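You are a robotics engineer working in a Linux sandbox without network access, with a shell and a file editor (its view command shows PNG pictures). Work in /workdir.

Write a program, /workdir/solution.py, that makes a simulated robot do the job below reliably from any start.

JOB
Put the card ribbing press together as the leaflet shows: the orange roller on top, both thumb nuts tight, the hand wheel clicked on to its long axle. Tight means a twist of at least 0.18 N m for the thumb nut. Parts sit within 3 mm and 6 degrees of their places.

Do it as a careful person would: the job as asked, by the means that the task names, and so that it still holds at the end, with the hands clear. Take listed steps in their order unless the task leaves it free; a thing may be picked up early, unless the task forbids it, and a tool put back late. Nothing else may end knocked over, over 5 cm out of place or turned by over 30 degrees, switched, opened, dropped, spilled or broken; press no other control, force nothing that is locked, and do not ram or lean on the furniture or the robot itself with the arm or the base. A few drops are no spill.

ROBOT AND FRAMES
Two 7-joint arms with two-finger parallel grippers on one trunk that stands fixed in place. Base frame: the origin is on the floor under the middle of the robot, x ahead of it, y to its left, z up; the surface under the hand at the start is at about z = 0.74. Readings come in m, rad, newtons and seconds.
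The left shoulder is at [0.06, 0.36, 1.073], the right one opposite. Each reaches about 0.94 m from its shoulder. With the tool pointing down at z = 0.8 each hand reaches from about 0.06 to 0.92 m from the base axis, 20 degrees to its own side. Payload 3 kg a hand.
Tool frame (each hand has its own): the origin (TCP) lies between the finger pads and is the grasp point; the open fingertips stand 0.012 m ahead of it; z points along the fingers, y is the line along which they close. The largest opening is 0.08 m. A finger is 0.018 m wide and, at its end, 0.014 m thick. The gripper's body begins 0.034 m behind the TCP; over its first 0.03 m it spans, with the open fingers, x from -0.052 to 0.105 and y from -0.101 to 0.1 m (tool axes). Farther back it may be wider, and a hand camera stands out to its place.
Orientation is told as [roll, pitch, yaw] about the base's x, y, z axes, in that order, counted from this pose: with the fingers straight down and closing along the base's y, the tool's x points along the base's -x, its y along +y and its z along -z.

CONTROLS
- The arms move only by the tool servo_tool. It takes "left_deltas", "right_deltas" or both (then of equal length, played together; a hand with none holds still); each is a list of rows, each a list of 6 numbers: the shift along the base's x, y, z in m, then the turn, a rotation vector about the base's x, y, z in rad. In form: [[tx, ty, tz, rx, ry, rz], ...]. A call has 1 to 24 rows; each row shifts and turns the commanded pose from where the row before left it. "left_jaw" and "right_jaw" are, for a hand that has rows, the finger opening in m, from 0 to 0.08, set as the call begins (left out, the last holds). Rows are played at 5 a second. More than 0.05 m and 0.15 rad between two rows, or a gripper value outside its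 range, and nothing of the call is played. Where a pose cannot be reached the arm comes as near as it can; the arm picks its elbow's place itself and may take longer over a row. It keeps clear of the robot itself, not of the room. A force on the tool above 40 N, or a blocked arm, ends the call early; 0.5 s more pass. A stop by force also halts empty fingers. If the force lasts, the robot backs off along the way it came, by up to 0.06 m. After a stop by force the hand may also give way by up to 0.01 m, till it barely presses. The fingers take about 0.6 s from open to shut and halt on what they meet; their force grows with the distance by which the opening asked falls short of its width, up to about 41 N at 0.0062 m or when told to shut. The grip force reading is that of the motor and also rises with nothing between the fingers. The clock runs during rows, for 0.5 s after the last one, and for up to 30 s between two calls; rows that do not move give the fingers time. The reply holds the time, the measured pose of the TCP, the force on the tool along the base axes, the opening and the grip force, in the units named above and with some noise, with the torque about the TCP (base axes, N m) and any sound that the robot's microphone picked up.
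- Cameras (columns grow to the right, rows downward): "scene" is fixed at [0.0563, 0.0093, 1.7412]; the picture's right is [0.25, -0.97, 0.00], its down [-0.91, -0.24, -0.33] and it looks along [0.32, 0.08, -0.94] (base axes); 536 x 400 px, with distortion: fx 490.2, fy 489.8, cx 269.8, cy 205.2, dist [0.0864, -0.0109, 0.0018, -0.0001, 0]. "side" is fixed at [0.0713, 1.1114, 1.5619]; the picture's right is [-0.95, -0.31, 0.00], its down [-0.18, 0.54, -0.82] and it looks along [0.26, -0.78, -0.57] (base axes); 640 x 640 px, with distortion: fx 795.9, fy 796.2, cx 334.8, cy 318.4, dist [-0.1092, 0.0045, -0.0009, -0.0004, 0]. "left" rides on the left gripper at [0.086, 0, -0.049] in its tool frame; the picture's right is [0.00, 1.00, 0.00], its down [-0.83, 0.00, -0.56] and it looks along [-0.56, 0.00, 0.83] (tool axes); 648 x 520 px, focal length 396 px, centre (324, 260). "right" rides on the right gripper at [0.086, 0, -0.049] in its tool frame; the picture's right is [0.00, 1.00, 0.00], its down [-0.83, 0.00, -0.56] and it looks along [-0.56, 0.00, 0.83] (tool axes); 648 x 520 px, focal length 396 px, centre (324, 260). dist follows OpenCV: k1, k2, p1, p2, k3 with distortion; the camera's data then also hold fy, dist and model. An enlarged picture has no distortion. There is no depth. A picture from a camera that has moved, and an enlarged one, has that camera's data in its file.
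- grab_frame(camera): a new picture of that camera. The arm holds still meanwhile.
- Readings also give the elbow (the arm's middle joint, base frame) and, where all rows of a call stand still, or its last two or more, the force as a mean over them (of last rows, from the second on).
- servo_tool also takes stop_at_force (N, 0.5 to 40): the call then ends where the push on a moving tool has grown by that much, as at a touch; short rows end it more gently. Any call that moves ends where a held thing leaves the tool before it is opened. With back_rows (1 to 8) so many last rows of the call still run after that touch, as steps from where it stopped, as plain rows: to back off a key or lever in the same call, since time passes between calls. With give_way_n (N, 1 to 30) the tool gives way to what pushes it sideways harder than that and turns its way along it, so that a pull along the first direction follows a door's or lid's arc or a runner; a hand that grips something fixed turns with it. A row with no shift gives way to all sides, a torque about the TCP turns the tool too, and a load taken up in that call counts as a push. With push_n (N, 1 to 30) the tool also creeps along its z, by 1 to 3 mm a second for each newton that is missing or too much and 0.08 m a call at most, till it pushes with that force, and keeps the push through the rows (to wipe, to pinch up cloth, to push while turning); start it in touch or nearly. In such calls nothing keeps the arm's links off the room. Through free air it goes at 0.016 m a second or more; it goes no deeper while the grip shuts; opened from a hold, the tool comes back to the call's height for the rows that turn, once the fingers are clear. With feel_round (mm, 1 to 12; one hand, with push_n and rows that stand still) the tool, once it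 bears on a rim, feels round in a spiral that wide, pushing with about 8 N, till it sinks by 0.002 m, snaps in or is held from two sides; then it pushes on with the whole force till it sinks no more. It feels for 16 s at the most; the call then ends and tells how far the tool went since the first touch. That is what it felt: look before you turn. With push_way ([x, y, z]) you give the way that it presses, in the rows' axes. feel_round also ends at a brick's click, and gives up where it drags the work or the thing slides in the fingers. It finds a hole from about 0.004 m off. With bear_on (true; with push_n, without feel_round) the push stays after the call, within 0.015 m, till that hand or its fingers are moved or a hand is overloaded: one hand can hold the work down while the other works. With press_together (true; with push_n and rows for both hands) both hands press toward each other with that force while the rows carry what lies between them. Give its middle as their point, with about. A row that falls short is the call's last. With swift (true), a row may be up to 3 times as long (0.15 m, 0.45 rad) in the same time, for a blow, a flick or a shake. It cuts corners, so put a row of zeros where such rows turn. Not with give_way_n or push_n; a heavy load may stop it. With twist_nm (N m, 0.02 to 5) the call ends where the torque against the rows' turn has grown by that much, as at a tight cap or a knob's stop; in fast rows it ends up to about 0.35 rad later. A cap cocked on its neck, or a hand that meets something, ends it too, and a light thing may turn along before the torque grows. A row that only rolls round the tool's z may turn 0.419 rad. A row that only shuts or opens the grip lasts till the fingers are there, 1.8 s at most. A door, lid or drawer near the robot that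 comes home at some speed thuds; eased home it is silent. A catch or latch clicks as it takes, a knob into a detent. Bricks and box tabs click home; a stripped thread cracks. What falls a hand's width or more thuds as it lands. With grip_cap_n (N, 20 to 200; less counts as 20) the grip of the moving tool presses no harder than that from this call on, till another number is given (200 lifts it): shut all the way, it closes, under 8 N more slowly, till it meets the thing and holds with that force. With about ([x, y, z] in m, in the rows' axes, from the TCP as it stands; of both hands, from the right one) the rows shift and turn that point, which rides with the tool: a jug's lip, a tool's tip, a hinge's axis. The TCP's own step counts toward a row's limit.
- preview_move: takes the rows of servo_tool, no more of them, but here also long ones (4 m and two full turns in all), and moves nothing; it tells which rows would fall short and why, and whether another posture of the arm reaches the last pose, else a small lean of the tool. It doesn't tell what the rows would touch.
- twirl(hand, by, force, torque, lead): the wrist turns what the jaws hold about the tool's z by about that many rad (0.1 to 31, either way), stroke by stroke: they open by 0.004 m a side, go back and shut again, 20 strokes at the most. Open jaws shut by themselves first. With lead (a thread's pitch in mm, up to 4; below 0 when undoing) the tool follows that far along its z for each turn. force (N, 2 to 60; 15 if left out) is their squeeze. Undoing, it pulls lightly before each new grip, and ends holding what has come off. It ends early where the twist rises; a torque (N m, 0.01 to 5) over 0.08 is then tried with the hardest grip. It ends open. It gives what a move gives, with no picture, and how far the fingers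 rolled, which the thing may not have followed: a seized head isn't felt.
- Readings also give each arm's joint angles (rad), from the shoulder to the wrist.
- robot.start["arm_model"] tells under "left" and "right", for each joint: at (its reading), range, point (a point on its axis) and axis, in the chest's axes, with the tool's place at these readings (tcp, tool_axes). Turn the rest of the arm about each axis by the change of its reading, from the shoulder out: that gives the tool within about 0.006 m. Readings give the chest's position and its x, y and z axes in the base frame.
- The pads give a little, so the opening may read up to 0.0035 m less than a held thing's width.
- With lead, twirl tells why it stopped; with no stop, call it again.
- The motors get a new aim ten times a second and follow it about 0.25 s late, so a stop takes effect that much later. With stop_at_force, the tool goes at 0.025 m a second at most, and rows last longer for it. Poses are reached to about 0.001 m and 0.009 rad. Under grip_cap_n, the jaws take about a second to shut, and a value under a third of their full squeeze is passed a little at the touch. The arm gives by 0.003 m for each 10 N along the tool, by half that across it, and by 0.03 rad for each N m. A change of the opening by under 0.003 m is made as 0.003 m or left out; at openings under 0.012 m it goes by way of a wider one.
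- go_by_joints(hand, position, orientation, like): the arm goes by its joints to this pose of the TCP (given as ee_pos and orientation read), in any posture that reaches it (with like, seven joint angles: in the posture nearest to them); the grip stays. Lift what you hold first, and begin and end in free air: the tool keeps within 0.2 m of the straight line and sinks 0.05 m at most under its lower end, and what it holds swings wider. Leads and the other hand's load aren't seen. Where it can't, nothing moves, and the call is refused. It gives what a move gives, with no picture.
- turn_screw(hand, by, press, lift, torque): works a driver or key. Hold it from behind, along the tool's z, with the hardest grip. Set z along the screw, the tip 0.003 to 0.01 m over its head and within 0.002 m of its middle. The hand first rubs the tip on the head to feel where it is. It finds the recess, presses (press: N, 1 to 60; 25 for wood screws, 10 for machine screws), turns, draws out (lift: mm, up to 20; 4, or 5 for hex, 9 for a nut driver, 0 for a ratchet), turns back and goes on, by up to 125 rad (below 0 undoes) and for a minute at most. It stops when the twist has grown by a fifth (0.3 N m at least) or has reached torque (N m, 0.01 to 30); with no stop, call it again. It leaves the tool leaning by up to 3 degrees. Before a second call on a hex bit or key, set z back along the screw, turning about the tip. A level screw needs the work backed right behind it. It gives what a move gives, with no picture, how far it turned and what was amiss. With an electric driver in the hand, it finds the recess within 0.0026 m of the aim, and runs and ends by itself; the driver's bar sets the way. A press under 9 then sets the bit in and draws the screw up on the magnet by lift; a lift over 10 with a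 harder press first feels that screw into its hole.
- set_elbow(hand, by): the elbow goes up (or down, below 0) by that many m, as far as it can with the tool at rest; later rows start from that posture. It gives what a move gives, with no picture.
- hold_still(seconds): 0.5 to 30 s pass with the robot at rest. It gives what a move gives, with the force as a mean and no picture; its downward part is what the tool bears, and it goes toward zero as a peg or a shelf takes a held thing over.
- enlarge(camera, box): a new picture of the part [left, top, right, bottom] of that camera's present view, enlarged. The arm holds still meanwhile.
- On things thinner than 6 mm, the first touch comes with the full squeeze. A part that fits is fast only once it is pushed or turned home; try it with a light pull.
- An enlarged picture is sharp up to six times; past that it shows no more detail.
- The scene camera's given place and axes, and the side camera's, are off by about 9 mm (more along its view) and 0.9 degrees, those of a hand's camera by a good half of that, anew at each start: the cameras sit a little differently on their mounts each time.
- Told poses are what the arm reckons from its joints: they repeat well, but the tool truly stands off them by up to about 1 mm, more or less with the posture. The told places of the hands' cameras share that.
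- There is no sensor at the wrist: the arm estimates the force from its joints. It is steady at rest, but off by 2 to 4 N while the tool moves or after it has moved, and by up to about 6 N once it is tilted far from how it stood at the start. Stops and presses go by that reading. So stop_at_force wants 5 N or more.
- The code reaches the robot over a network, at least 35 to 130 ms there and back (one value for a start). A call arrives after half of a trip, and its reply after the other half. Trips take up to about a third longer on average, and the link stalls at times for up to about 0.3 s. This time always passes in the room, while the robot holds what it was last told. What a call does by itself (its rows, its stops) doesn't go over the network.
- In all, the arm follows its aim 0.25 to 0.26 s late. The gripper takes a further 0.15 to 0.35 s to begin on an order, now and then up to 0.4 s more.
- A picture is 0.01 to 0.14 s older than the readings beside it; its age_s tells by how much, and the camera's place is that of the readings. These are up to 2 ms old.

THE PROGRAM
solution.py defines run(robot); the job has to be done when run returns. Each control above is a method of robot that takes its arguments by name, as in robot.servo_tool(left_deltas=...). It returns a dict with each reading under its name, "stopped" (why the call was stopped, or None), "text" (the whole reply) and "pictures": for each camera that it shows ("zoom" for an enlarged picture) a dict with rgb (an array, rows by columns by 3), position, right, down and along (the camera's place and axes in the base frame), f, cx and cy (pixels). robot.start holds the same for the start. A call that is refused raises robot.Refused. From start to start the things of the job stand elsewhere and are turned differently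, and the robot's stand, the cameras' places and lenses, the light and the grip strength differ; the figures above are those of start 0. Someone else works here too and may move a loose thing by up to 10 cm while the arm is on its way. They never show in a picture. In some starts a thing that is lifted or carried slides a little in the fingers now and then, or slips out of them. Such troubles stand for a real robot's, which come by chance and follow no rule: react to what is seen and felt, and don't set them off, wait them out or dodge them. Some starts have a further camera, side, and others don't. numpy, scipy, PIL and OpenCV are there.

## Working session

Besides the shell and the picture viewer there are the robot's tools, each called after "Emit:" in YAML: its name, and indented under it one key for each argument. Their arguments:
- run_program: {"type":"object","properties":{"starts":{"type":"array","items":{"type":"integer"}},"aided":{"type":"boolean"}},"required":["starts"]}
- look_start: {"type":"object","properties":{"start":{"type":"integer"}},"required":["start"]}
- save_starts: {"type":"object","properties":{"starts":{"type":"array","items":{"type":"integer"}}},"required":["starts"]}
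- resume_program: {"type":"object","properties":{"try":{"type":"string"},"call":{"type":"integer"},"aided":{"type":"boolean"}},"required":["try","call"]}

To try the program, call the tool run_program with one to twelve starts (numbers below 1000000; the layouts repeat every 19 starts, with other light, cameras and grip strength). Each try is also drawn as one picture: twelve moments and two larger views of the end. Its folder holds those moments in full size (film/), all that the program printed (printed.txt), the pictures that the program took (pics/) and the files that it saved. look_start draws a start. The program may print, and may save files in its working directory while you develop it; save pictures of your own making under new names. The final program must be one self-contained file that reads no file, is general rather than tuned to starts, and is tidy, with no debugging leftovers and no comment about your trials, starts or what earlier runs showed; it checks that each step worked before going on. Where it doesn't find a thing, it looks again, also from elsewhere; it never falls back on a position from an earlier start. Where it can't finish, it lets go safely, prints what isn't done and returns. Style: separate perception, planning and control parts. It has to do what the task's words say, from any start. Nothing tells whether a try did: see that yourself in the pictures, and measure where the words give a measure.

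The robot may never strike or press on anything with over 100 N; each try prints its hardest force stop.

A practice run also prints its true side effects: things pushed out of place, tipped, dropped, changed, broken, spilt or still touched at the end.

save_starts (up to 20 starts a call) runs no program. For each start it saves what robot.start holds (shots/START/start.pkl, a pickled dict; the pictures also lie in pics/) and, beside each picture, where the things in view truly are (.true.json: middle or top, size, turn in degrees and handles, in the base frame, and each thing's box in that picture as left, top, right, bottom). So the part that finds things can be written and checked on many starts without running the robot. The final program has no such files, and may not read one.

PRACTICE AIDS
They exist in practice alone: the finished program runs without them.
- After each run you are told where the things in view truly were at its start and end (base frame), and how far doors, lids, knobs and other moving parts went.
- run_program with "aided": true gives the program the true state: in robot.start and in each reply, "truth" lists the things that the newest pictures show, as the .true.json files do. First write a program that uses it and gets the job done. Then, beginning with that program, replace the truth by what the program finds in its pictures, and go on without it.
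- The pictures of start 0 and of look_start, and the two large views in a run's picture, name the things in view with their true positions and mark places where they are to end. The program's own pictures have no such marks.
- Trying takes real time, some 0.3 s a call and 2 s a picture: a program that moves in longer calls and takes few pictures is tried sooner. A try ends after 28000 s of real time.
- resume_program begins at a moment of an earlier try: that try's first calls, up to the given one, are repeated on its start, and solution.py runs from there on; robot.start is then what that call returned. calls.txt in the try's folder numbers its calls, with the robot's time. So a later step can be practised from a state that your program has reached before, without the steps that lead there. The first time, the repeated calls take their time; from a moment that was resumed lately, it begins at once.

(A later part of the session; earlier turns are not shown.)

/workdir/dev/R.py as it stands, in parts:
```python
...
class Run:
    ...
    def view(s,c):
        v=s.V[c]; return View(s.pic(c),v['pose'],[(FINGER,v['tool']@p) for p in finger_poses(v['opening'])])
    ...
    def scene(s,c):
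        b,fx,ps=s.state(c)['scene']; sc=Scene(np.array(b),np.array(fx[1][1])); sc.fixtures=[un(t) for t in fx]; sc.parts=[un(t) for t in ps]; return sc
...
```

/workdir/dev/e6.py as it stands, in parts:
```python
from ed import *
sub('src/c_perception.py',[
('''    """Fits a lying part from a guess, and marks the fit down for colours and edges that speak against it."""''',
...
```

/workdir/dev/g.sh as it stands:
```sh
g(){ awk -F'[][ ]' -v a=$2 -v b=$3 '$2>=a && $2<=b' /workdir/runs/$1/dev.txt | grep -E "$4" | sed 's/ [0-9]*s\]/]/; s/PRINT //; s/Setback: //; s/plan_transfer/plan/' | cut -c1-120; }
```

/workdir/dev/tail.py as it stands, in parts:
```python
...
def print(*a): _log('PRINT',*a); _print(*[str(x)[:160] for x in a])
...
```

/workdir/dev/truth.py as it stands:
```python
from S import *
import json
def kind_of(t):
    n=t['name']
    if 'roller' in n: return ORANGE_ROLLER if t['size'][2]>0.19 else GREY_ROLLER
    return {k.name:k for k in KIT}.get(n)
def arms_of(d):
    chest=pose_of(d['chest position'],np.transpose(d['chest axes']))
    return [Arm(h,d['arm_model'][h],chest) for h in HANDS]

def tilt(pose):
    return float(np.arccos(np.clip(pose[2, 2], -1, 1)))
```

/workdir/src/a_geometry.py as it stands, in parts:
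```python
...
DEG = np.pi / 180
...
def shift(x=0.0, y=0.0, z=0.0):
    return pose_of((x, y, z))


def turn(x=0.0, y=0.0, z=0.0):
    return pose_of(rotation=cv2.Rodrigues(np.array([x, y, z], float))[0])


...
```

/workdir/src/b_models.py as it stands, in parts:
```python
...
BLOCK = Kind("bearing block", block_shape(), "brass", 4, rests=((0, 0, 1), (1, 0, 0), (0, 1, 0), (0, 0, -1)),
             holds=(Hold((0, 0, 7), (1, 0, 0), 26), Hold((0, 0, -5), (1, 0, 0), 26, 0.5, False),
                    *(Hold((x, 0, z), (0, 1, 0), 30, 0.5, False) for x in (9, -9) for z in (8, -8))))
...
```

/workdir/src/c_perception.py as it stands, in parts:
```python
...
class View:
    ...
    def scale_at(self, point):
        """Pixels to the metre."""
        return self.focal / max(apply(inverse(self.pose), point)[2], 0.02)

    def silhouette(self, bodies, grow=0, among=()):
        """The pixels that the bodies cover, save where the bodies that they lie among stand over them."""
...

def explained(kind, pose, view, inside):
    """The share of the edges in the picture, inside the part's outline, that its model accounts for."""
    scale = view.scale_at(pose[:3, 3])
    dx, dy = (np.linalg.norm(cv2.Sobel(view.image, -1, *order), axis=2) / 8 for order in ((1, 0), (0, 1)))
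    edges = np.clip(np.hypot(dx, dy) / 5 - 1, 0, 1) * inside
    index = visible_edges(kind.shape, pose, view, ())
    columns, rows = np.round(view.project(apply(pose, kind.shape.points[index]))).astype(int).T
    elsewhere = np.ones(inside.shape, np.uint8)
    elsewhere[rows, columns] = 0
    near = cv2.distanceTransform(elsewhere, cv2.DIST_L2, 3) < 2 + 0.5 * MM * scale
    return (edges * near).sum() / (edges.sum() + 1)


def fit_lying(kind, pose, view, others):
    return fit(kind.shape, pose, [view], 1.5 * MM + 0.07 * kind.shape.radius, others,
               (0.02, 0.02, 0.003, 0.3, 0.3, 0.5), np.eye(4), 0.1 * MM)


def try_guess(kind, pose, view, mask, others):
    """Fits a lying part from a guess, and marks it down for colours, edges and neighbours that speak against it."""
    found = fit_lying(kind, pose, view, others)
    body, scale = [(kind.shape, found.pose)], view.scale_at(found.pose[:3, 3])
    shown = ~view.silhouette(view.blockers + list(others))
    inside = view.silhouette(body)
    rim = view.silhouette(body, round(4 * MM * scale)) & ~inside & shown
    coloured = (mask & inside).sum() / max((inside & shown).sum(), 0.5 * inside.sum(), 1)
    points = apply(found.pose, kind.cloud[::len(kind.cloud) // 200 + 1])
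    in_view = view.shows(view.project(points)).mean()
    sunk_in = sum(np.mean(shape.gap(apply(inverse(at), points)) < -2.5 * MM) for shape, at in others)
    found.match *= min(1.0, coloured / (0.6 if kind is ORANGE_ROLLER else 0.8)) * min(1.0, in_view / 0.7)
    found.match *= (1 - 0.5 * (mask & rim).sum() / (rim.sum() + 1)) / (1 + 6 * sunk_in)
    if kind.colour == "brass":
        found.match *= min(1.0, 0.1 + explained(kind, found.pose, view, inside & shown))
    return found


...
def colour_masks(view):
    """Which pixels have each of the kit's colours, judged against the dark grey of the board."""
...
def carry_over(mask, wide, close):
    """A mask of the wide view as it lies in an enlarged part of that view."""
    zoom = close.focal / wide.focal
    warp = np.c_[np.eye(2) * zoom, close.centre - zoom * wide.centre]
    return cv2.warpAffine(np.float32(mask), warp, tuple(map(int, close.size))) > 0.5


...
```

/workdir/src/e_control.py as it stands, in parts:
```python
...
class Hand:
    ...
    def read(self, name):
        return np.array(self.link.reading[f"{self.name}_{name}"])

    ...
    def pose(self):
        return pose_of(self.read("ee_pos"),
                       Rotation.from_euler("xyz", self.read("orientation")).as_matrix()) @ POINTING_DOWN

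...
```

Emit:
run_program:
  starts: [158,159,160,161,162,163,164,166,167,168,169,170]

```text
start 158: the program ran to its end; ended at 1120 s after 427 calls; force stops 0; side effects: none; picture: runs/040_start158/film.png
truly, at the start (base frame, m): press frame middle [0.642, 0.052, 0.802], turned -110.0 degrees; bearing block middle [0.455, 0.229, 0.763], turned 115.0 degrees; bearing block middle [0.459, 0.424, 0.763], turned 31.0 degrees; bearing block middle [0.448, 0.115, 0.763], turned -70.0 degrees; bearing block middle [0.642, 0.564, 0.753], turned 42.0 degrees; ribbed roller middle [0.513, 0.375, 0.765], turned 1.0 degrees; ribbed roller middle [0.506, -0.174, 0.765], turned 7.0 degrees; feed platform middle [0.703, 0.443, 0.777], turned -56.0 degrees; feed platform middle [0.426, -0.226, 0.777], turned -86.0 degrees; top plate middle [0.425, -0.037, 0.756], turned 105.0 degrees; thumb nut middle [0.592, 0.398, 0.755], turned -53.0 degrees; thumb nut middle [0.663, -0.229, 0.755], turned -97.0 degrees; hand wheel middle [0.59, -0.226, 0.776], turned -92.0 degrees; black project board middle [0.564, 0.104, 0.751], turned -91.0 degrees; ribbing press leaflet middle [0.895, 0.067, 0.873], turned -93.0 degrees; folded teal t-shirt middle [0.746, -0.482, 0.771], turned -89.0 degrees
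truly, at the end (base frame, m): press frame middle [0.642, 0.052, 0.802], turned -111.0 degrees; bearing block middle [0.616, -0.019, 0.787], turned 69.0 degrees; bearing block middle [0.616, -0.018, 0.817], turned -111.0 degrees; bearing block middle [0.669, 0.122, 0.787], turned -111.0 degrees; bearing block middle [0.668, 0.123, 0.817], turned 69.0 degrees; ribbed roller middle [0.643, 0.052, 0.792], turned 159.0 degrees; ribbed roller middle [0.639, 0.044, 0.822], turned -20.0 degrees; feed platform middle [0.686, 0.036, 0.791], turned -111.0 degrees; feed platform middle [0.598, 0.069, 0.791], turned -111.0 degrees; top plate middle [0.642, 0.051, 0.84], turned 69.0 degrees; thumb nut middle [0.65, 0.129, 0.855], turned -99.0 degrees; thumb nut middle [0.634, -0.025, 0.855], turned -98.0 degrees; hand wheel middle [0.606, -0.045, 0.822], turned 150.0 degrees
The press is assembled.

start 159: the program ran to its end; ended at 999 s after 443 calls; force stops 0; side effects: none; picture: runs/040_start159/film.png
truly, at the start (base frame, m): press frame middle [0.73, -0.084, 0.802], turned -97.0 degrees; bearing block middle [0.608, 0.145, 0.763], turned 135.0 degrees; bearing block middle [0.518, 0.327, 0.763], turned 19.0 degrees; bearing block middle [0.713, 0.13, 0.763], turned 157.0 degrees; bearing block middle [0.532, 0.132, 0.763], turned -179.0 degrees; ribbed roller middle [0.574, 0.282, 0.765], turned 3.0 degrees; ribbed roller middle [0.575, -0.267, 0.765], turned 9.0 degrees; feed platform middle [0.766, 0.378, 0.777], turned -121.0 degrees; feed platform middle [0.756, -0.265, 0.777], turned 113.0 degrees; top plate middle [0.49, -0.226, 0.756], turned -69.0 degrees; thumb nut middle [0.642, 0.301, 0.755], turned 116.0 degrees; thumb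 nut middle [0.657, -0.384, 0.755], turned -21.0 degrees; hand wheel middle [0.66, -0.318, 0.776], turned -91.0 degrees; black project board middle [0.629, 0.012, 0.751], turned -90.0 degrees
truly, at the end (base frame, m): press frame middle [0.729, -0.084, 0.802], turned -97.0 degrees; bearing block middle [0.72, -0.158, 0.787], turned 83.0 degrees; bearing block middle [0.72, -0.158, 0.817], turned 83.0 degrees; bearing block middle [0.737, -0.009, 0.817], turned 84.0 degrees; bearing block middle [0.738, -0.01, 0.787], turned 83.0 degrees; ribbed roller middle [0.73, -0.083, 0.792], turned -7.0 degrees; ribbed roller middle [0.728, -0.091, 0.822], turned -6.0 degrees; feed platform middle [0.683, -0.078, 0.791], turned -97.0 degrees; feed platform middle [0.775, -0.09, 0.791], turned 83.0 degrees; top plate middle [0.729, -0.084, 0.84], turned 83.0 degrees; thumb nut middle [0.718, -0.007, 0.855], turned 78.0 degrees; thumb nut middle [0.74, -0.16, 0.855], turned 44.0 degrees; hand wheel middle [0.717, -0.185, 0.822], turned 173.0 degrees
Setback: stopped in row 18 (right hand): the held thing left the tool
The press is assembled.

start 160: the program ran to its end; ended at 960 s after 401 calls; force stops 0; side effects: none; picture: runs/040_start160/film.png
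truly, at the start (base frame, m): press frame middle [0.702, -0.114, 0.802], turned -101.0 degrees; bearing block middle [0.756, 0.13, 0.763], turned -140.0 degrees; bearing block middle [0.496, 0.198, 0.763], turned 12.0 degrees; bearing block middle [0.471, -0.024, 0.763], turned -138.0 degrees; bearing block middle [0.498, 0.049, 0.763], turned -103.0 degrees; ribbed roller middle [0.57, 0.22, 0.765], turned 2.0 degrees; ribbed roller middle [0.57, -0.329, 0.765], turned 8.0 degrees; feed platform middle [0.741, 0.323, 0.777], turned -155.0 degrees; feed platform middle [0.741, -0.311, 0.777], turned 159.0 degrees; top plate middle [0.513, -0.123, 0.753], turned -178.0 degrees; thumb nut middle [0.446, -0.196, 0.749], turned -109.0 degrees; thumb nut middle [0.635, -0.296, 0.755], turned 94.0 degrees; hand wheel middle [0.655, -0.38, 0.776], turned -92.0 degrees; black project board middle [0.625, -0.05, 0.751], turned -90.0 degrees; folded teal t-shirt middle [0.796, -0.632, 0.771], turned -89.0 degrees; folded teal t-shirt middle [0.799, -0.628, 0.75], turned -91.0 degrees
truly, at the end (base frame, m): press frame middle [0.702, -0.114, 0.802], turned -101.0 degrees; bearing block middle [0.716, -0.039, 0.817], turned -100.0 degrees; bearing block middle [0.688, -0.187, 0.787], turned -101.0 degrees; bearing block middle [0.716, -0.04, 0.787], turned -101.0 degrees; bearing block middle [0.688, -0.188, 0.817], turned -101.0 degrees; ribbed roller middle [0.703, -0.113, 0.792], turned -11.0 degrees; ribbed roller middle [0.7, -0.123, 0.822], turned -10.0 degrees; feed platform middle [0.656, -0.104, 0.791], turned -101.0 degrees; feed platform middle [0.748, -0.122, 0.791], turned 79.0 degrees; top plate middle [0.702, -0.114, 0.84], turned -100.0 degrees; thumb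 nut middle [0.697, -0.036, 0.855], turned -176.0 degrees; thumb nut middle [0.707, -0.191, 0.855], turned 29.0 degrees; hand wheel middle [0.683, -0.216, 0.822], turned 169.0 degrees
The press is assembled.

start 161: the program ran to its end; ended at 943 s after 380 calls; force stops 0; side effects: none; picture: runs/040_start161/film.png
truly, at the start (base frame, m): press frame middle [0.537, 0.156, 0.802], turned -89.0 degrees; bearing block middle [0.48, 0.497, 0.763], turned 31.0 degrees; bearing block middle [0.477, 0.444, 0.763], turned -150.0 degrees; bearing block middle [0.341, 0.24, 0.763], turned -55.0 degrees; bearing block middle [0.354, 0.378, 0.763], turned -60.0 degrees; ribbed roller middle [0.419, 0.425, 0.765], turned -1.0 degrees; ribbed roller middle [0.425, -0.124, 0.765], turned 6.0 degrees; feed platform middle [0.633, 0.456, 0.777], turned -61.0 degrees; feed platform middle [0.508, -0.019, 0.777], turned -88.0 degrees; top plate middle [0.391, 0.09, 0.756], turned 105.0 degrees; thumb nut middle [0.54, 0.311, 0.755], turned 58.0 degrees; thumb nut middle [0.33, -0.062, 0.755], turned -138.0 degrees; hand wheel middle [0.51, -0.174, 0.776], turned -93.0 degrees; folded teal t-shirt middle [0.646, -0.432, 0.771], turned -89.0 degrees; black project board middle [0.477, 0.156, 0.751], turned -89.0 degrees; folded teal t-shirt middle [0.648, -0.428, 0.75], turned -91.0 degrees
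truly, at the end (base frame, m): press frame middle [0.537, 0.156, 0.802], turned -89.0 degrees; bearing block middle [0.537, 0.231, 0.787], turned 91.0 degrees; bearing block middle [0.537, 0.232, 0.817], turned -90.0 degrees; bearing block middle [0.538, 0.081, 0.787], turned -89.0 degrees; bearing block middle [0.538, 0.081, 0.817], turned -89.0 degrees; ribbed roller middle [0.537, 0.156, 0.792], turned 1.0 degrees; ribbed roller middle [0.537, 0.147, 0.822], turned 0.0 degrees; feed platform middle [0.584, 0.157, 0.791], turned -89.0 degrees; feed platform middle [0.49, 0.156, 0.791], turned -90.0 degrees; top plate middle [0.537, 0.157, 0.84], turned 90.0 degrees; thumb nut middle [0.517, 0.231, 0.855], turned 84.0 degrees; thumb nut middle [0.557, 0.082, 0.855], turned -134.0 degrees; hand wheel middle [0.538, 0.052, 0.822], turned 0.0 degrees
The press is assembled.

start 162: the program ran to its end; ended at 992 s after 411 calls; force stops 0; side effects: none; picture: runs/040_start162/film.png
truly, at the start (base frame, m): press frame middle [0.507, 0.114, 0.802], turned 74.0 degrees; bearing block middle [0.24, 0.154, 0.758], turned 161.0 degrees; bearing block middle [0.485, 0.304, 0.763], turned -31.0 degrees; bearing block middle [0.583, 0.252, 0.763], turned 179.0 degrees; bearing block middle [0.324, 0.235, 0.763], turned -130.0 degrees; ribbed roller middle [0.37, 0.37, 0.765], turned -1.0 degrees; ribbed roller middle [0.37, -0.179, 0.765], turned 3.0 degrees; feed platform middle [0.487, 0.477, 0.777], turned 68.0 degrees; feed platform middle [0.289, -0.124, 0.777], turned 55.0 degrees; top plate middle [0.335, 0.1, 0.756], turned -90.0 degrees; thumb nut middle [0.571, 0.444, 0.755], turned -69.0 degrees; thumb nut middle [0.248,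 0.015, 0.751], turned 116.0 degrees; hand wheel middle [0.455, -0.23, 0.776], turned -90.0 degrees; ribbing press leaflet middle [0.758, 0.098, 0.873], turned -101.0 degrees; black project board middle [0.425, 0.1, 0.751], turned -90.0 degrees; folded teal t-shirt middle [0.595, -0.482, 0.771], turned -89.0 degrees
truly, at the end (base frame, m): press frame middle [0.507, 0.115, 0.802], turned 75.0 degrees; bearing block middle [0.527, 0.187, 0.817], turned -105.0 degrees; bearing block middle [0.487, 0.042, 0.787], turned -106.0 degrees; bearing block middle [0.527, 0.187, 0.787], turned -105.0 degrees; bearing block middle [0.487, 0.042, 0.817], turned 74.0 degrees; ribbed roller middle [0.506, 0.115, 0.792], turned -15.0 degrees; ribbed roller middle [0.505, 0.106, 0.822], turned 164.0 degrees; feed platform middle [0.462, 0.127, 0.791], turned 74.0 degrees; feed platform middle [0.552, 0.103, 0.791], turned 75.0 degrees; top plate middle [0.508, 0.115, 0.84], turned -106.0 degrees; thumb nut middle [0.506, 0.037, 0.855], turned -136.0 degrees; thumb nut middle [0.508, 0.192, 0.855], turned -95.0 degrees; hand wheel middle [0.48, 0.015, 0.822], turned -15.0 degrees
The press is assembled.

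start 163: the program ran to its end; ended at 1195 s after 482 calls; force stops 0; side effects: none; picture: runs/040_start163/film.png
truly, at the start (base frame, m): press frame middle [0.496, 0.057, 0.802], turned -170.0 degrees; bearing block middle [0.518, 0.426, 0.763], turned 73.0 degrees; bearing block middle [0.308, 0.345, 0.763], turned -29.0 degrees; bearing block middle [0.35, 0.246, 0.763], turned 127.0 degrees; bearing block middle [0.51, 0.293, 0.763], turned -36.0 degrees; ribbed roller middle [0.37, 0.37, 0.765], turned 0.0 degrees; ribbed roller middle [0.37, -0.179, 0.765], turned 7.0 degrees; feed platform middle [0.476, 0.497, 0.777], turned -168.0 degrees; feed platform middle [0.566, -0.216, 0.777], turned -54.0 degrees; top plate middle [0.288, 0.065, 0.756], turned 95.0 degrees; thumb nut middle [0.262, 0.253, 0.755], turned 47.0 degrees; thumb nut middle [0.584, 0.181, 0.755], turned -95.0 degrees; hand wheel middle [0.455, -0.23, 0.776], turned -92.0 degrees; ribbing press leaflet middle [0.75, 0.164, 0.873], turned -91.0 degrees; black project board middle [0.425, 0.1, 0.751], turned -90.0 degrees; folded teal t-shirt middle [0.595, -0.482, 0.771], turned -89.0 degrees
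truly, at the end (base frame, m): press frame middle [0.496, 0.056, 0.802], turned -170.0 degrees; bearing block middle [0.423, 0.043, 0.817], turned -170.0 degrees; bearing block middle [0.571, 0.069, 0.817], turned -170.0 degrees; bearing block middle [0.422, 0.043, 0.787], turned -170.0 degrees; bearing block middle [0.57, 0.069, 0.787], turned -170.0 degrees; ribbed roller middle [0.496, 0.056, 0.792], turned -80.0 degrees; ribbed roller middle [0.488, 0.054, 0.822], turned -80.0 degrees; feed platform middle [0.504, 0.01, 0.791], turned 10.0 degrees; feed platform middle [0.488, 0.102, 0.791], turned 10.0 degrees; top plate middle [0.497, 0.057, 0.84], turned 10.0 degrees; thumb nut middle [0.426, 0.023, 0.855], turned -71.0 degrees; thumb nut middle [0.567, 0.089, 0.855], turned -87.0 degrees; hand wheel middle [0.395, 0.038, 0.822], turned -79.0 degrees
Setback: stopped in row 24 (left hand): the held thing left the tool
Setback: stopped in row 5 (left hand): the held thing left the tool
The press is assembled.

start 164: the program ran to its end; ended at 1079 s after 458 calls; force stops 0; side effects: none; picture: runs/040_start164/film.png
truly, at the start (base frame, m): press frame middle [0.595, -0.219, 0.802], turned -89.0 degrees; bearing block middle [0.343, 0.102, 0.759], turned 88.0 degrees; bearing block middle [0.594, 0.192, 0.763], turned 70.0 degrees; bearing block middle [0.52, 0.335, 0.763], turned 27.0 degrees; bearing block middle [0.673, 0.305, 0.763], turned -124.0 degrees; ribbed roller middle [0.473, 0.24, 0.765], turned 4.0 degrees; ribbed roller middle [0.47, -0.309, 0.765], turned 9.0 degrees; feed platform middle [0.602, 0.122, 0.777], turned -9.0 degrees; feed platform middle [0.745, -0.38, 0.761], turned 111.0 degrees; top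 plate middle [0.42, -0.015, 0.756], turned 60.0 degrees; thumb nut middle [0.382, 0.148, 0.755], turned -15.0 degrees; thumb nut middle [0.379, -0.228, 0.755], turned 27.0 degrees; hand wheel middle [0.554, -0.361, 0.776], turned -92.0 degrees; black project board middle [0.526, -0.031, 0.751], turned -90.0 degrees
truly, at the end (base frame, m): press frame middle [0.595, -0.218, 0.802], turned -88.0 degrees; bearing block middle [0.597, -0.294, 0.787], turned -89.0 degrees; bearing block middle [0.592, -0.143, 0.817], turned 92.0 degrees; bearing block middle [0.597, -0.294, 0.817], turned -88.0 degrees; bearing block middle [0.593, -0.143, 0.787], turned -88.0 degrees; ribbed roller middle [0.595, -0.219, 0.792], turned -179.0 degrees; ribbed roller middle [0.595, -0.227, 0.822], turned 2.0 degrees; feed platform middle [0.548, -0.219, 0.791], turned 92.0 degrees; feed platform middle [0.641, -0.217, 0.791], turned -88.0 degrees; top plate middle [0.595, -0.219, 0.84], turned 92.0 degrees; thumb nut middle [0.616, -0.293, 0.855], turned -87.0 degrees; thumb nut middle [0.573, -0.144, 0.855], turned 6.0 degrees; hand wheel middle [0.597, -0.322, 0.822], turned 2.0 degrees
Setback: the feed platform is not where it was
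The press is assembled.

start 166: the program ran to its end; ended at 938 s after 372 calls; force stops 0; side effects: none; picture: runs/040_start166/film.png
truly, at the start (base frame, m): press frame middle [0.518, 0.029, 0.802], turned 12.0 degrees; bearing block middle [0.494, 0.374, 0.763], turned 157.0 degrees; bearing block middle [0.624, 0.258, 0.763], turned 154.0 degrees; bearing block middle [0.501, -0.104, 0.763], turned 121.0 degrees; bearing block middle [0.523, 0.145, 0.763], turned -91.0 degrees; ribbed roller middle [0.42, 0.27, 0.765], turned -2.0 degrees; ribbed roller middle [0.42, -0.279, 0.765], turned 5.0 degrees; feed platform middle [0.608, 0.356, 0.777], turned -153.0 degrees; feed platform middle [0.634, -0.291, 0.777], turned -52.0 degrees; top plate middle [0.336, -0.079, 0.756], turned 100.0 degrees; thumb nut middle [0.348, 0.066, 0.755], turned 147.0 degrees; thumb nut middle [0.591, -0.152, 0.755], turned -54.0 degrees; hand wheel middle [0.505, -0.33, 0.776], turned -92.0 degrees; black project board middle [0.475, 0.0, 0.751], turned -90.0 degrees; ribbing press leaflet middle [0.813, 0.01, 0.873], turned -85.0 degrees
truly, at the end (base frame, m): press frame middle [0.518, 0.029, 0.802], turned 12.0 degrees; bearing block middle [0.592, 0.045, 0.817], turned 12.0 degrees; bearing block middle [0.591, 0.044, 0.787], turned -168.0 degrees; bearing block middle [0.445, 0.014, 0.817], turned -168.0 degrees; bearing block middle [0.445, 0.013, 0.787], turned 12.0 degrees; ribbed roller middle [0.518, 0.029, 0.792], turned -78.0 degrees; ribbed roller middle [0.51, 0.028, 0.822], turned -78.0 degrees; feed platform middle [0.528, -0.017, 0.791], turned -169.0 degrees; feed platform middle [0.508, 0.075, 0.791], turned 12.0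 degrees; top plate middle [0.518, 0.03, 0.84], turned -168.0 degrees; thumb nut middle [0.449, -0.005, 0.855], turned 160.0 degrees; thumb nut middle [0.588, 0.064, 0.855], turned -55.0 degrees; hand wheel middle [0.417, 0.008, 0.822], turned -78.0 degrees
The press is assembled.

start 167: the program ran to its end; ended at 2502 s after 1228 calls; force stops 0; side effects: none; picture: runs/040_start167/film.png
truly, at the start (base frame, m): press frame middle [0.579, 0.002, 0.802], turned -90.0 degrees; bearing block middle [0.609, 0.127, 0.763], turned -88.0 degrees; bearing block middle [0.514, 0.175, 0.763], turned -86.0 degrees; bearing block middle [0.597, 0.427, 0.763], turned -49.0 degrees; bearing block middle [0.476, 0.401, 0.763], turned -173.0 degrees; ribbed roller middle [0.462, 0.271, 0.765], turned -1.0 degrees; ribbed roller middle [0.466, -0.278, 0.765], turned 5.0 degrees; feed platform middle [0.621, 0.306, 0.777], turned 94.0 degrees; feed platform middle [0.596, -0.242, 0.777], turned 113.0 degrees; top plate middle [0.429, 0.001, 0.756], turned -90.0 degrees; thumb nut middle [0.352, -0.037, 0.755], turned -78.0 degrees; thumb nut middle [0.417, -0.176, 0.755], turned 164.0 degrees; hand wheel middle [0.551, -0.328, 0.776], turned -93.0 degrees; ribbing press leaflet middle [0.829, -0.104, 0.873], turned -83.0 degrees; black project board middle [0.519, 0.002, 0.751], turned -90.0 degrees
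truly, at the end (base frame, m): press frame middle [0.579, 0.002, 0.802], turned -90.0 degrees; bearing block middle [0.609, 0.127, 0.763], turned -88.0 degrees; bearing block middle [0.579, -0.036, 0.777], turned -152.0 degrees; bearing block middle [0.579, 0.078, 0.787], turned -90.0 degrees; bearing block middle [0.58, -0.073, 0.787], turned 90.0 degrees; ribbed roller middle [0.525, -0.151, 0.762], turned 90.0 degrees; ribbed roller middle [0.466, -0.278, 0.765], turned 6.0 degrees; feed platform middle [0.621, 0.306, 0.777], turned 94.0 degrees; feed platform middle [0.596, -0.242, 0.777], turned 113.0 degrees; top plate middle [0.429, 0.001, 0.756], turned -90.0 degrees; thumb nut middle [0.352, -0.037, 0.755], turned -78.0 degrees; thumb nut middle [0.417, -0.176, 0.755], turned 164.0 degrees; hand wheel middle [0.551, -0.328, 0.776], turned -130.0 degrees
Setback: stopped in row 22 (right hand): the held thing left the tool
Setback: stopped in row 5 (left hand): the held thing left the tool
Setback: the grey roller does not go in
Setback: the grey roller has slid too far in the fingers
Setback: the grey roller does not go in
Setback: the grey roller does not go in
Setback: the grey roller does not go in
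Setback: the grey roller has slid too far in the fingers
Setback: the grey roller does not go in
Not finished. Still to be fitted: top plate, orange roller, feed platform, grey roller, hand wheel, bearing block, thumb nut

start 168: the program ran to its end; ended at 1218 s after 472 calls; force stops 0; side effects: none; picture: runs/040_start168/film.png
truly, at the start (base frame, m): press frame middle [0.593, 0.072, 0.802], turned 8.0 degrees; bearing block middle [0.71, 0.429, 0.759], turned 94.0 degrees; bearing block middle [0.52, 0.426, 0.763], turned 1.0 degrees; bearing block middle [0.538, 0.246, 0.763], turned -168.0 degrees; bearing block middle [0.632, 0.254, 0.763], turned 11.0 degrees; ribbed roller middle [0.47, 0.37, 0.765], turned 1.0 degrees; ribbed roller middle [0.47, -0.179, 0.765], turned 5.0 degrees; feed platform middle [0.585, 0.569, 0.761], turned 9.0 degrees; feed platform middle [0.601, -0.141, 0.777], turned 87.0 degrees; top plate middle [0.435, 0.1, 0.756], turned -90.0 degrees; thumb nut middle [0.357, -0.057, 0.755], turned 131.0 degrees; thumb nut middle [0.396, -0.201, 0.755], turned 113.0 degrees; hand wheel middle [0.555, -0.23, 0.776], turned -92.0 degrees; black project board middle [0.525, 0.1, 0.751], turned -90.0 degrees; ribbing press leaflet middle [0.827, 0.117, 0.873], turned -89.0 degrees; folded teal t-shirt middle [0.696, -0.482, 0.771], turned -89.0 degrees
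truly, at the end (base frame, m): press frame middle [0.593, 0.073, 0.802], turned 8.0 degrees; bearing block middle [0.519, 0.063, 0.817], turned 8.0 degrees; bearing block middle [0.667, 0.083, 0.817], turned -172.0 degrees; bearing block middle [0.519, 0.062, 0.787], turned -172.0 degrees; bearing block middle [0.667, 0.083, 0.787], turned 8.0 degrees; ribbed roller middle [0.593, 0.073, 0.792], turned 98.0 degrees; ribbed roller middle [0.584, 0.071, 0.822], turned -82.0 degrees; feed platform middle [0.599, 0.026, 0.791], turned 8.0 degrees; feed platform middle [0.587, 0.119, 0.791], turned -172.0 degrees; top plate middle [0.594, 0.073, 0.84], turned -172.0 degrees; thumb nut middle [0.521, 0.043, 0.855], turned 136.0 degrees; thumb nut middle [0.665, 0.102, 0.855], turned 132.0 degrees; hand wheel middle [0.49, 0.058, 0.822], turned -82.0 degrees
Setback: the bearing block is not where it was
Setback: the hand wheel is not where it was
Setback: the hand wheel is not where it was
The press is assembled.

start 169: the program ran to its end; ended at 1564 s after 764 calls; force stops 0; side effects: none; picture: runs/040_start169/film.png
truly, at the start (base frame, m): press frame middle [0.547, 0.057, 0.802], turned -70.0 degrees; bearing block middle [0.465, 0.409, 0.763], turned 84.0 degrees; bearing block middle [0.29, 0.22, 0.759], turned 137.0 degrees; bearing block middle [0.676, 0.288, 0.753], turned 162.0 degrees; bearing block middle [0.656, 0.402, 0.76], turned -69.0 degrees; ribbed roller middle [0.42, 0.32, 0.765], turned -1.0 degrees; ribbed roller middle [0.42, -0.229, 0.765], turned 3.0 degrees; feed platform middle [0.571, 0.479, 0.777], turned -73.0 degrees; feed platform middle [0.616, -0.218, 0.777], turned -179.0 degrees; top plate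 middle [0.377, 0.071, 0.756], turned 83.0 degrees; thumb nut middle [0.586, 0.267, 0.755], turned 125.0 degrees; thumb nut middle [0.353, -0.22, 0.755], turned -2.0 degrees; hand wheel middle [0.505, -0.28, 0.776], turned -92.0 degrees; black project board middle [0.475, 0.05, 0.751], turned -90.0 degrees; ribbing press leaflet middle [0.809, 0.005, 0.873], turned -84.0 degrees; folded teal t-shirt middle [0.645, -0.532, 0.771], turned -89.0 degrees
truly, at the end (base frame, m): press frame middle [0.544, 0.057, 0.802], turned -70.0 degrees; bearing block middle [0.518, 0.127, 0.787], turned 112.0 degrees; bearing block middle [0.571, -0.013, 0.817], turned -69.0 degrees; bearing block middle [0.518, 0.128, 0.817], turned -69.0 degrees; bearing block middle [0.571, -0.013, 0.787], turned -69.0 degrees; ribbed roller middle [0.545, 0.057, 0.792], turned 21.0 degrees; ribbed roller middle [0.547, 0.048, 0.822], turned 21.0 degrees; feed platform middle [0.588, 0.073, 0.791], turned -70.0 degrees; feed platform middle [0.501, 0.04, 0.791], turned -70.0 degrees; top plate middle [0.545, 0.058, 0.84], turned 110.0 degrees; thumb nut middle [0.589, -0.006, 0.855], turned 80.0 degrees; thumb nut middle [0.5, 0.12, 0.855], turned 31.0 degrees; hand wheel middle [0.58, -0.04, 0.822], turned 25.0 degrees
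Setback: the bearing block does not go in
Setback: the bearing block does not go in
Setback: the bearing block does not go in
Setback: the bearing block does not go in
Setback: the bearing block does not go in
Setback: the bearing block does not go in
The press is assembled.

start 170: the program ran to its end; ended at 998 s after 398 calls; force stops 0; side effects: none; picture: runs/040_start170/film.png
truly, at the start (base frame, m): press frame middle [0.526, 0.064, 0.802], turned -89.0 degrees; bearing block middle [0.634, 0.052, 0.763], turned -157.0 degrees; bearing block middle [0.473, 0.248, 0.763], turned -4.0 degrees; bearing block middle [0.456, 0.424, 0.763], turned 119.0 degrees; bearing block middle [0.474, 0.352, 0.763], turned -160.0 degrees; ribbed roller middle [0.406, 0.332, 0.765], turned 0.0 degrees; ribbed roller middle [0.417, -0.217, 0.765], turned 3.0 degrees; feed platform middle [0.617, 0.448, 0.777], turned 143.0 degrees; feed platform middle [0.653, -0.255, 0.775], turned 13.0 degrees; top plate middle [0.385, 0.071, 0.756], turned 74.0 degrees; thumb nut middle [0.562, 0.213, 0.755], turned 153.0 degrees; thumb nut middle [0.608, -0.336, 0.755], turned 50.0 degrees; hand wheel middle [0.503, -0.266, 0.776], turned -93.0 degrees; black project board middle [0.466, 0.063, 0.751], turned -89.0 degrees; ribbing press leaflet middle [0.815, 0.014, 0.873], turned -94.0 degrees; folded teal t-shirt middle [0.646, -0.532, 0.771], turned -89.0 degrees
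truly, at the end (base frame, m): press frame middle [0.526, 0.064, 0.802], turned -89.0 degrees; bearing block middle [0.528, -0.011, 0.817], turned -89.0 degrees; bearing block middle [0.528, -0.011, 0.787], turned -89.0 degrees; bearing block middle [0.525, 0.139, 0.787], turned 91.0 degrees; bearing block middle [0.525, 0.14, 0.817], turned -89.0 degrees; ribbed roller middle [0.527, 0.065, 0.792], turned 1.0 degrees; ribbed roller middle [0.527, 0.056, 0.822], turned 1.0 degrees; feed platform middle [0.573, 0.066, 0.791], turned 91.0 degrees; feed platform middle [0.48, 0.064, 0.791], turned 91.0 degrees; top plate middle [0.527, 0.065, 0.84], turned 91.0 degrees; thumb nut middle [0.547, -0.01, 0.855], turned -119.0 degrees; thumb nut middle [0.506, 0.139, 0.855], turned 77.0 degrees; hand wheel middle [0.528, -0.039, 0.822], turned 178.0 degrees
The press is assembled.
```

```bash
cd /workdir; grep "find_in_seat wheel" runs/040_start158/dev.txt runs/040_start169/dev.txt; cd dev; . g.sh; g 040_start167 0 260 "PRINT|plan_transfer|identify.*block m=0.[4-9]|lower_in" | cut -c1-100 | head -50; echo; g 040_start169 0 460 "PRINT|plan_transfer|lower_in|in_seat" | cut -c1-90 | sed 's/feel lower_in //; s/ F .*//' | tr '\n' ';' | cut -c1-2600
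```

```text
runs/040_start158/dev.txt:[426 1114s] find_in_seat wheel m=0.89 n=170 d=0.3/0.5  
runs/040_start169/dev.txt:[763 1558s] find_in_seat wheel m=0.97 n=170 d=0.8/0.3  
[27] identify bearing block m=0.85 at [476. 402. 761.] tilt 1  
[28] identify bearing block m=0.85 at [610. 128. 762.] tilt 1  
[29] identify bearing block m=0.75 at [514. 175. 762.] tilt 3  
[32] identify bearing block m=0.78 at [597. 429. 762.] tilt 1  
[35] plan bearing block 1.2 left hold [0 0 7] gc 0.0 tilt 1 0 slide 26  
[51] feel lower_in short 0.6 F [-0.4  1.   0.8] 
[54] plan bearing block 1.4 right hold [0 0 7] gc 0.0 tilt 3 0 slide 26  
[65] stopped in row 22 (right hand): the held thing left the tool
[84] identify bearing block m=0.84 at [476. 402. 762.] tilt 1  
[85] identify bearing block m=0.85 at [610. 128. 762.] tilt 1  
[168] plan bearing block 1.6 left hold [0 0 7] gc 0.0 tilt 1 0 slide 26  
[180] stopped in row 5 (left hand): the held thing left the tool
[199] identify bearing block m=0.81 at [490. 371. 762.] tilt 1  
[200] identify bearing block m=0.85 at [609. 129. 762.] tilt 1  

[33] plan bearing block 1.4 left hold [0 0 7] gc 0.0 tilt 15 15 slide 26  ;[48] short 1.0;[51] find_in_seat block m=0.76 n=127 d=0.3/1.2  ;[51] plan bearing block 1.4 left hold [0 0 7] gc 0.0 tilt 8 15 slide 26  ;[65] short 0.3;[68] find_in_seat block m=0.78 n=106 d=0.2/0.2  ;[68] plan grey roller 1.0 right hold [0 0 0] gc 0.0 tilt 0 15 slide 8  ;[84] short 0.7;[87] find_in_seat roller m=0.84 n=245 d=0.3/0.2  ;[87] plan feed platform 0.3 left hold [-54   8  26] gc 0.3 tilt 0 0 slide 0  ;[103] short 0.3;[106] find_in_seat platform m=0.95 n=288 d=0.3/0.4  ;[106] plan feed platform 0.3 left hold [54 -8 26] gc 0.3 tilt 1 0 slide 0  ;[120] short 0.4;[123] find_in_seat platform m=0.89 n=330 d=0.3/0.5  ;[123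] plan bearing block 3.2 right hold [9 0 8] gc 0.5 tilt 7 30 slide 0 STOPOVER (6s);[140] plan bearing block 0.0 right hold [0 0 7] gc 0.0 tilt 0 0 slide 0  ;[154] short 17.4;[160] short 14.8;[166] short 36.9;[172] short 18.3;[173] the bearing block does not go in;[195] plan bearing block 0.0 right hold [0 0 7] gc 0.0 tilt 0 0 slide 0  ;[210] short 14.7;[216] short 5.2;[222] short 3.3;[228] short 34.6;[229] the bearing block does not go in;[250] plan bearing block 0.0 right hold [0 0 7] gc 0.0 tilt 0 0 slide 0  ;[264] short 16.2;[270] short 0.8;[273] find_in_seat block m=0.87 n=170 d=0.5/0.3  ;[273] plan bearing block 7.3 left hold [9 0 8] gc 0.5 tilt 3 0 slide 0 STOPOVER (12s);[288] plan bearing block 4.8 left hold [9 0 8] gc 0.5 tilt 30 60 slide 0 STOPOVER (3s);[304] plan bearing block 0.0 right hold [0 0 7] gc 0.0 tilt 0 0 slide 0  ;[320] short 16.6;[326] short 18.5;[332] short 37.1;[338] short 17.2;[339] the bearing block does not go in;[361] plan bearing block 0.0 right hold [0 0 7] gc 0.0 tilt 0 0 slide 0  ;[375] short 17.3;[381] short 16.4;[387] short 16.9;[393] short 13.8;[394] the bearing block does not go in;[415] plan bearing block 0.0 right hold [0 0 7] gc 0.0 tilt 0 0 slide 0  ;[429] short 16.9;[435] short 19.7;[441] short 2.9;[447] short 14.4;[448] the bearing block does not go in;
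```

```bash
cd /workdir/dev; . g.sh; g 040_start167 66 170 "identify.*block" | awk '{print $1,$5,$7,$8,$9,$10,$11,$12}' | grep -E " 5[5-9][0-9]\.|\[5[5-9][0-9]\." | tr '\n' ';' | cut -c1-1500; echo; g 040_start169 140 172 "find_|fit |set_jaw" | cut -c1-70; grep fit_mount ../runs/040_start169/dev.txt; python o.py 040_start169 151 153 159
```

```text
[87] m=0.09 [579. -38. 774.] tilt 1 (4s);[89] m=0.23 [560. 105. 847.] tilt 104 ;[93] m=0.09 [579. -37. 776.] tilt 0 ;[99] m=0.10 [579. -37. 776.] tilt 0 ;[104] m=0.09 [578. -36. 776.] tilt 0 ;[105] m=0.07 [578. -37. 776.] tilt 0 ;[111] m=0.35 [589. -52. 779.] tilt 71 ;[112] m=0.12 [573. 101. 804.] tilt 90 ;[113] m=0.09 [579. -37. 776.] tilt 1 ;[118] m=0.09 [579. -37. 776.] tilt 0 ;[121] m=0.09 [578. -37. 776.] tilt 0 ;[122] m=0.10 [564. 89. 801.] tilt 172 ;[125] m=0.12 [582. -53. 768.] tilt 25 ;[128] m=0.09 [579. -36. 776.] tilt 0 ;[129] m=0.04 [578. 76. 813.] tilt 92 ;[132] m=0.10 [578. -36. 776.] tilt 0 ;[136] m=0.10 [579. -36. 777.] tilt 0 ;[137] m=0.09 [582. 66. 805.] tilt 164 ;[141] m=0.09 [578. -36. 776.] tilt 0 ;[142] m=0.08 [586. 63. 800.] tilt 179 ;[147] m=0.09 [579. -37. 777.] tilt 0 ;[151] m=0.09 [579. -38. 777.] tilt 0 ;[154] m=0.14 [594. -61. 769.] tilt 110 ;[157] m=0.09 [579. -38. 777.] tilt 0 ;[158] m=0.15 [578. 68. 813.] tilt 177 ;[161] m=0.08 [578. -38. 777.] tilt 0 ;[164] m=0.09 [578. -37. 777.] tilt 0 ;[165] m=0.05 [584. 64. 805.] tilt 24 ;[168] m=0.10 [579. -38. 777.] tilt 0 ;

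[142] find_again block m=0.92 n=316 d=0.4/1.1  
[144] fit block m=0.88 n=598 d=0.3/0.6  
[146] set_jaw right 25.9 43.4N 
[148] find_in_hand block m=0.91 n=194 d=1.0/4.0  
[151] find_in_hand block m=0.92 n=194 d=0.5/2.3  
[151] find_frame frame m=0.80 n=317 d=1.0/0.0  
[153] find_in_hand block m=0.92 n=195 d=0.4/1.7  
[153] find_frame frame m=0.79 n=516 d=0.4/0.1  
[157] find_in_hand block m=0.92 n=194 d=0.3/1.4  
[157] find_frame frame m=0.83 n=312 d=0.2/0.1  
[159] find_in_hand block m=0.92 n=195 d=0.3/1.4  
[159] find_frame frame m=0.81 n=518 d=0.2/0.0  
[163] find_in_hand block m=0.93 n=194 d=0.3/1.0  
[163] find_frame frame m=0.78 n=306 d=0.3/0.0  
[165] find_in_hand block m=0.93 n=195 d=0.3/1.0  
[165] find_frame frame m=0.80 n=512 d=0.2/0.0  
[169] find_in_hand block m=0.91 n=194 d=0.3/1.1  
[169] find_frame frame m=0.80 n=323 d=0.3/0.1  
[171] find_in_hand block m=0.92 n=196 d=0.3/1.3  
[171] find_frame frame m=0.84 n=514 d=0.1/0.0  
[7 7s] fit_mount 0.79 
[10 7s] fit_mount 0.87 
```

View /workdir/view/m.png

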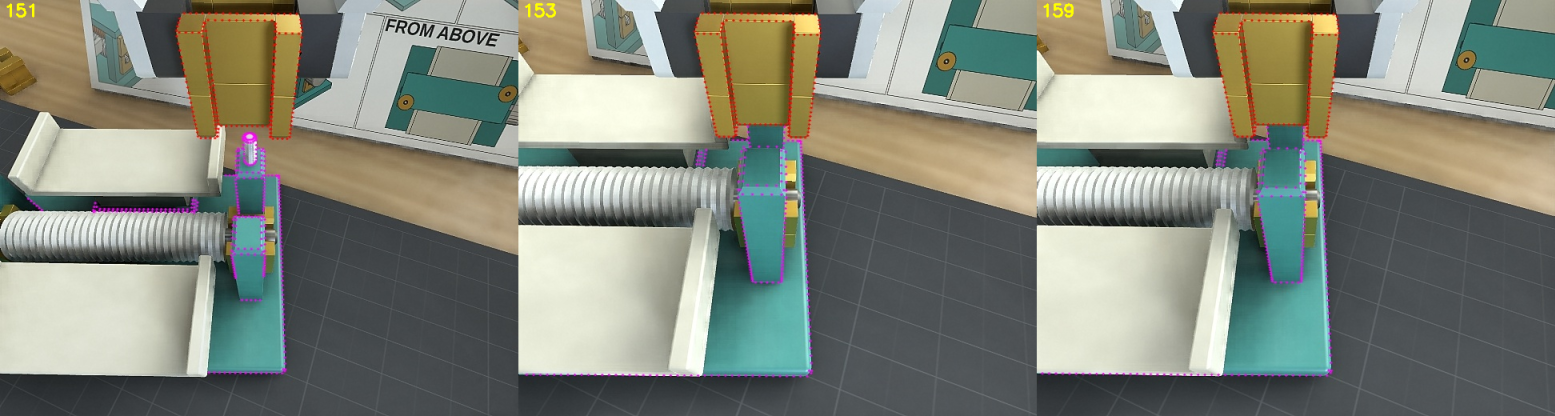

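```bash
cd /workdir; python - <<'E'
import re
s=open('src/c_perception.py').read()
for n in ('explained','try_guess','identify','fit'):
    i=s.index(f'def {n}('); j=s.index('\n\n\n',i); print(s[i:j]); print()
E
```

```text
def explained(kind, pose, view, inside):
    """The share of the edges in the picture, inside the part's outline, that its model accounts for."""
    scale = view.scale_at(pose[:3, 3])
    dx, dy = (np.linalg.norm(cv2.Sobel(view.image, -1, *order), axis=2) / 8 for order in ((1, 0), (0, 1)))
    edges = np.clip(np.hypot(dx, dy) / 5 - 1, 0, 1) * inside
    index = visible_edges(kind.shape, pose, view, ())
    columns, rows = np.round(view.project(apply(pose, kind.shape.points[index]))).astype(int).T
    elsewhere = np.ones(inside.shape, np.uint8)
    elsewhere[rows, columns] = 0
    near = cv2.distanceTransform(elsewhere, cv2.DIST_L2, 3) < 2 + 0.5 * MM * scale
    return (edges * near).sum() / (edges.sum() + 1)

def try_guess(kind, pose, view, mask, others):
    """Fits a lying part from a guess, and marks it down for colours, edges and neighbours that speak against it."""
    found = fit_lying(kind, pose, view, others)
    body, scale = [(kind.shape, found.pose)], view.scale_at(found.pose[:3, 3])
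    shown = ~view.silhouette(view.blockers + list(others))
    inside = view.silhouette(body)
    rim = view.silhouette(body, round(4 * MM * scale)) & ~inside & shown
    coloured = (mask & inside).sum() / max((inside & shown).sum(), 0.5 * inside.sum(), 1)
    points = apply(found.pose, kind.cloud[::len(kind.cloud) // 200 + 1])
    in_view = view.shows(view.project(points)).mean()
    sunk_in = sum(np.mean(shape.gap(apply(inverse(at), points)) < -2.5 * MM) for shape, at in others)
    found.match *= min(1.0, coloured / (0.6 if kind is ORANGE_ROLLER else 0.8)) * min(1.0, in_view / 0.7)
    found.match *= (1 - 0.5 * (mask & rim).sum() / (rim.sum() + 1)) / (1 + 6 * sunk_in)
    if kind.colour == "brass":
        found.match *= min(1.0, 0.1 + explained(kind, found.pose, view, inside & shown))
    return found

def identify(kinds, view, mask, region, scene, others):
    """Which of the kinds the region shows, and its fit."""
    spot = view.on_level(np.argwhere(region).mean(axis=0)[::-1], scene.floor + 0.015)
    results = []
    for leaning in (False, True):
        for kind in kinds:
            on_table = scene.beyond_board(spot) > (-0.7 * kind.shape.radius if leaning else 0)
            floors = [scene.floor - BOARD_THICKNESS * on_table] + scene.ledges(view.eye, spot)
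            found = best_fit(search(kind, view, mask, region, floor, leaning, others) for floor in floors)
            if found.match > 0.15 and scene.by_the_frame(found.pose):
                found = search_depth(kind, found, view, mask, others)
            results.append((kind, found))
        kind, found = max(results, key=lambda result: result[1].match)
        if found.match > 0.75:
            break
    found.pose = right_way_round(kind, found.pose, view)
    return kind, found

def fit(shape, pose, views, reach, others=(), slack=(0.02, 0.02, 0.02, 0.5, 0.5, 0.5), slack_axes=None, swell=0.2 * MM):
    """Moves the shape, by about reach at most, till its edges lie on those in the views.

    slack tells how far each shift and turn may be expected to go, along slack_axes or its own axes.
    swell tells by how much blur and glare may make the shape look thicker or thinner than it is.
    """
    first, swollen = pose, 0.0
    axes = np.eye(3) if slack_axes is None else pose[:3, :3].T @ slack_axes[:3, :3]
    axes = block_diag(axes, axes, 1)
    stiffness = axes @ np.diag(1 / np.square([*slack, swell])) @ axes.T
    scales = [view.scale_at(pose[:3, 3]) for view in views]
    stages = int(np.ceil(np.log2(max(reach * max(scales) / 2.5, 1)))) + 1
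    outward = unit(shape.normal_a + shape.normal_b)
    hits = []
    for stage in range(stages):
        seen = [visible_edges(shape, pose, view, others) for view in views]
        for _ in range(3):
            hessian, gradient, hits = stiffness.copy(), -stiffness @ np.r_[as_six(inverse(first) @ pose), swollen], []
            for view, index, scale in zip(views, seen, scales):
                if len(index) == 0:
                    continue
                close = max(shape.tolerance * min(scale, 5000), 1)
                pixels = max(reach * scale / 2 ** stage, close + 0.5, 2.5)
                local = inverse(view.pose) @ pose
                points = apply(local, shape.points[index] + swollen * outward[index])
                normals, offsets, strength = match_edges(view, points, shape.tangents[index] @ local[:3, :3].T, pixels)
                slope = np.c_[normals, -np.sum(normals * points[:, :2], axis=1) / points[:, 2]]
                slope = view.focal / points[:, 2:] * slope @ local[:3, :3]
                slope = np.c_[slope, np.cross(shape.points[index], slope), np.sum(slope * outward[index], axis=1)]
                weights = np.clip((strength - 1) / 15, 0, 1) / (pixels * (1 + (offsets / (0.35 * pixels)) ** 2)) ** 2
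                hessian += slope.T @ (slope * weights[:, None])
                gradient += slope.T @ (weights * offsets)
                hits.append(np.clip((strength - 1) / 4, 0, 1) * (np.abs(offsets) < close))
            step = np.linalg.solve(hessian, gradient)
            pose, swollen = pose @ nudge(step[:6]), swollen + step[6]
    hits = np.concatenate(hits + [np.zeros(1)])
    return Fit(pose, float(hits.mean()), len(hits) - 1)
```

```bash
cd /workdir/dev; cat > t_167.py <<'E'
from R import *
r=Run('040_start167'); sc=r.scene(168); ims=[]
for c in (87,93,99):
    close=r.view(c); w=max(k for k in r.V if k<c and r.V[k]['hand']==r.V[c]['hand'] and r.L['calls'][k-1][0]=='grab_frame'); wide=r.view(w)
    bodies=[p.body for p in sc.parts]; others=[b for b in bodies if close.silhouette([b]).any()]
    mask=carry_over(colour_masks(wide)['brass']&~wide.silhouette([p.body for p in sc.parts if p.kind.colour=='brass'],2,among=bodies),wide,close)
    kind=BLOCK; view=close
    found=fit_lying(kind,shift(.579,-.037,.777)@turn(z=-152*DEG),view,others)
    found=max((fit_lying(kind,shift(.579,-.037,.777)@turn(z=a*DEG),view,others) for a in range(0,180,10)),key=lambda f:f.match)
    body, scale = [(kind.shape, found.pose)], view.scale_at(found.pose[:3, 3])
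    shown = ~view.silhouette(view.blockers + list(others)); inside = view.silhouette(body)
    print(c,round(found.match,2),'shown share',round((inside&shown).sum()/inside.sum(),2),'explained',round(explained(kind,found.pose,view,inside&shown),2),round(explained(kind,found.pose,view,inside),2))
E
python t_167.py; grep -n "def silhouette" -A22 ../src/c_perception.py | cut -d- -f2-; grep -n "def visible_edges" -A12 ../src/c_perception.py | cut -d- -f2-
```

```text
87 0.9 shown share 0.0 explained 0.0 0.93
93 0.92 shown share 0.0 explained 0.0 0.76
99 0.95 shown share 0.0 explained 0.0 0.91
47:    def silhouette(self, bodies, grow=0, among=()):
        """The pixels that the bodies cover, save where the bodies that they lie among stand over them."""
        mask = np.zeros(self.size[::-1], np.uint8)
        solids = [(apply(pose, solid.corners), value) for value, group in enumerate((among, bodies))
                  for shape, pose in group for solid in shape.solids]
        for corners, value in sorted(solids, key=lambda solid: solid[0][:, 2].max()):
            pixels = np.clip(self.project(corners), -20000, 20000)
            cv2.fillConvexPoly(mask, cv2.convexHull(np.round(pixels).astype(np.int32)), value)
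        return cv2.dilate(mask, np.ones((2 * grow + 1,) * 2, np.uint8)) > 0

    def unblocked(self, points, bodies):
        free = np.ones(len(points), bool)
        for shape, pose in bodies:
            back = inverse(pose)
            free[free] = ~shape.hides(apply(back, points[free]), apply(back, self.eye), 0.3 * MM)
        return free


def sample(image, pixels):
    """The image's values at the nearest pixels."""
    limit = np.array(image.shape[1::-1]) - 1
    at = np.clip(np.round(pixels).astype(int), 0, limit)
    return image[at[..., 1], at[..., 0]]
74:def visible_edges(shape, pose, view, others):
    """The indices of the shape's edge points that the view should show."""
    index, _ = shape.seen_from(apply(inverse(pose), view.eye))
    index = index[view.shows(view.project(apply(pose, shape.points[index])))]
    points = apply(pose, shape.points[index])
    end_on = np.abs(np.sum(unit(points - view.eye) * (shape.tangents[index] @ pose[:3, :3].T), axis=1)) > 0.95
    return index[~end_on & view.unblocked(points, view.blockers + list(others))]


def match_edges(view, points, tangents, reach):
    """Looks for an edge across each model edge, reach pixels far. Points are in the camera's axes.

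    Gives the edges' normals in the picture, the offsets along them and the strengths.
```

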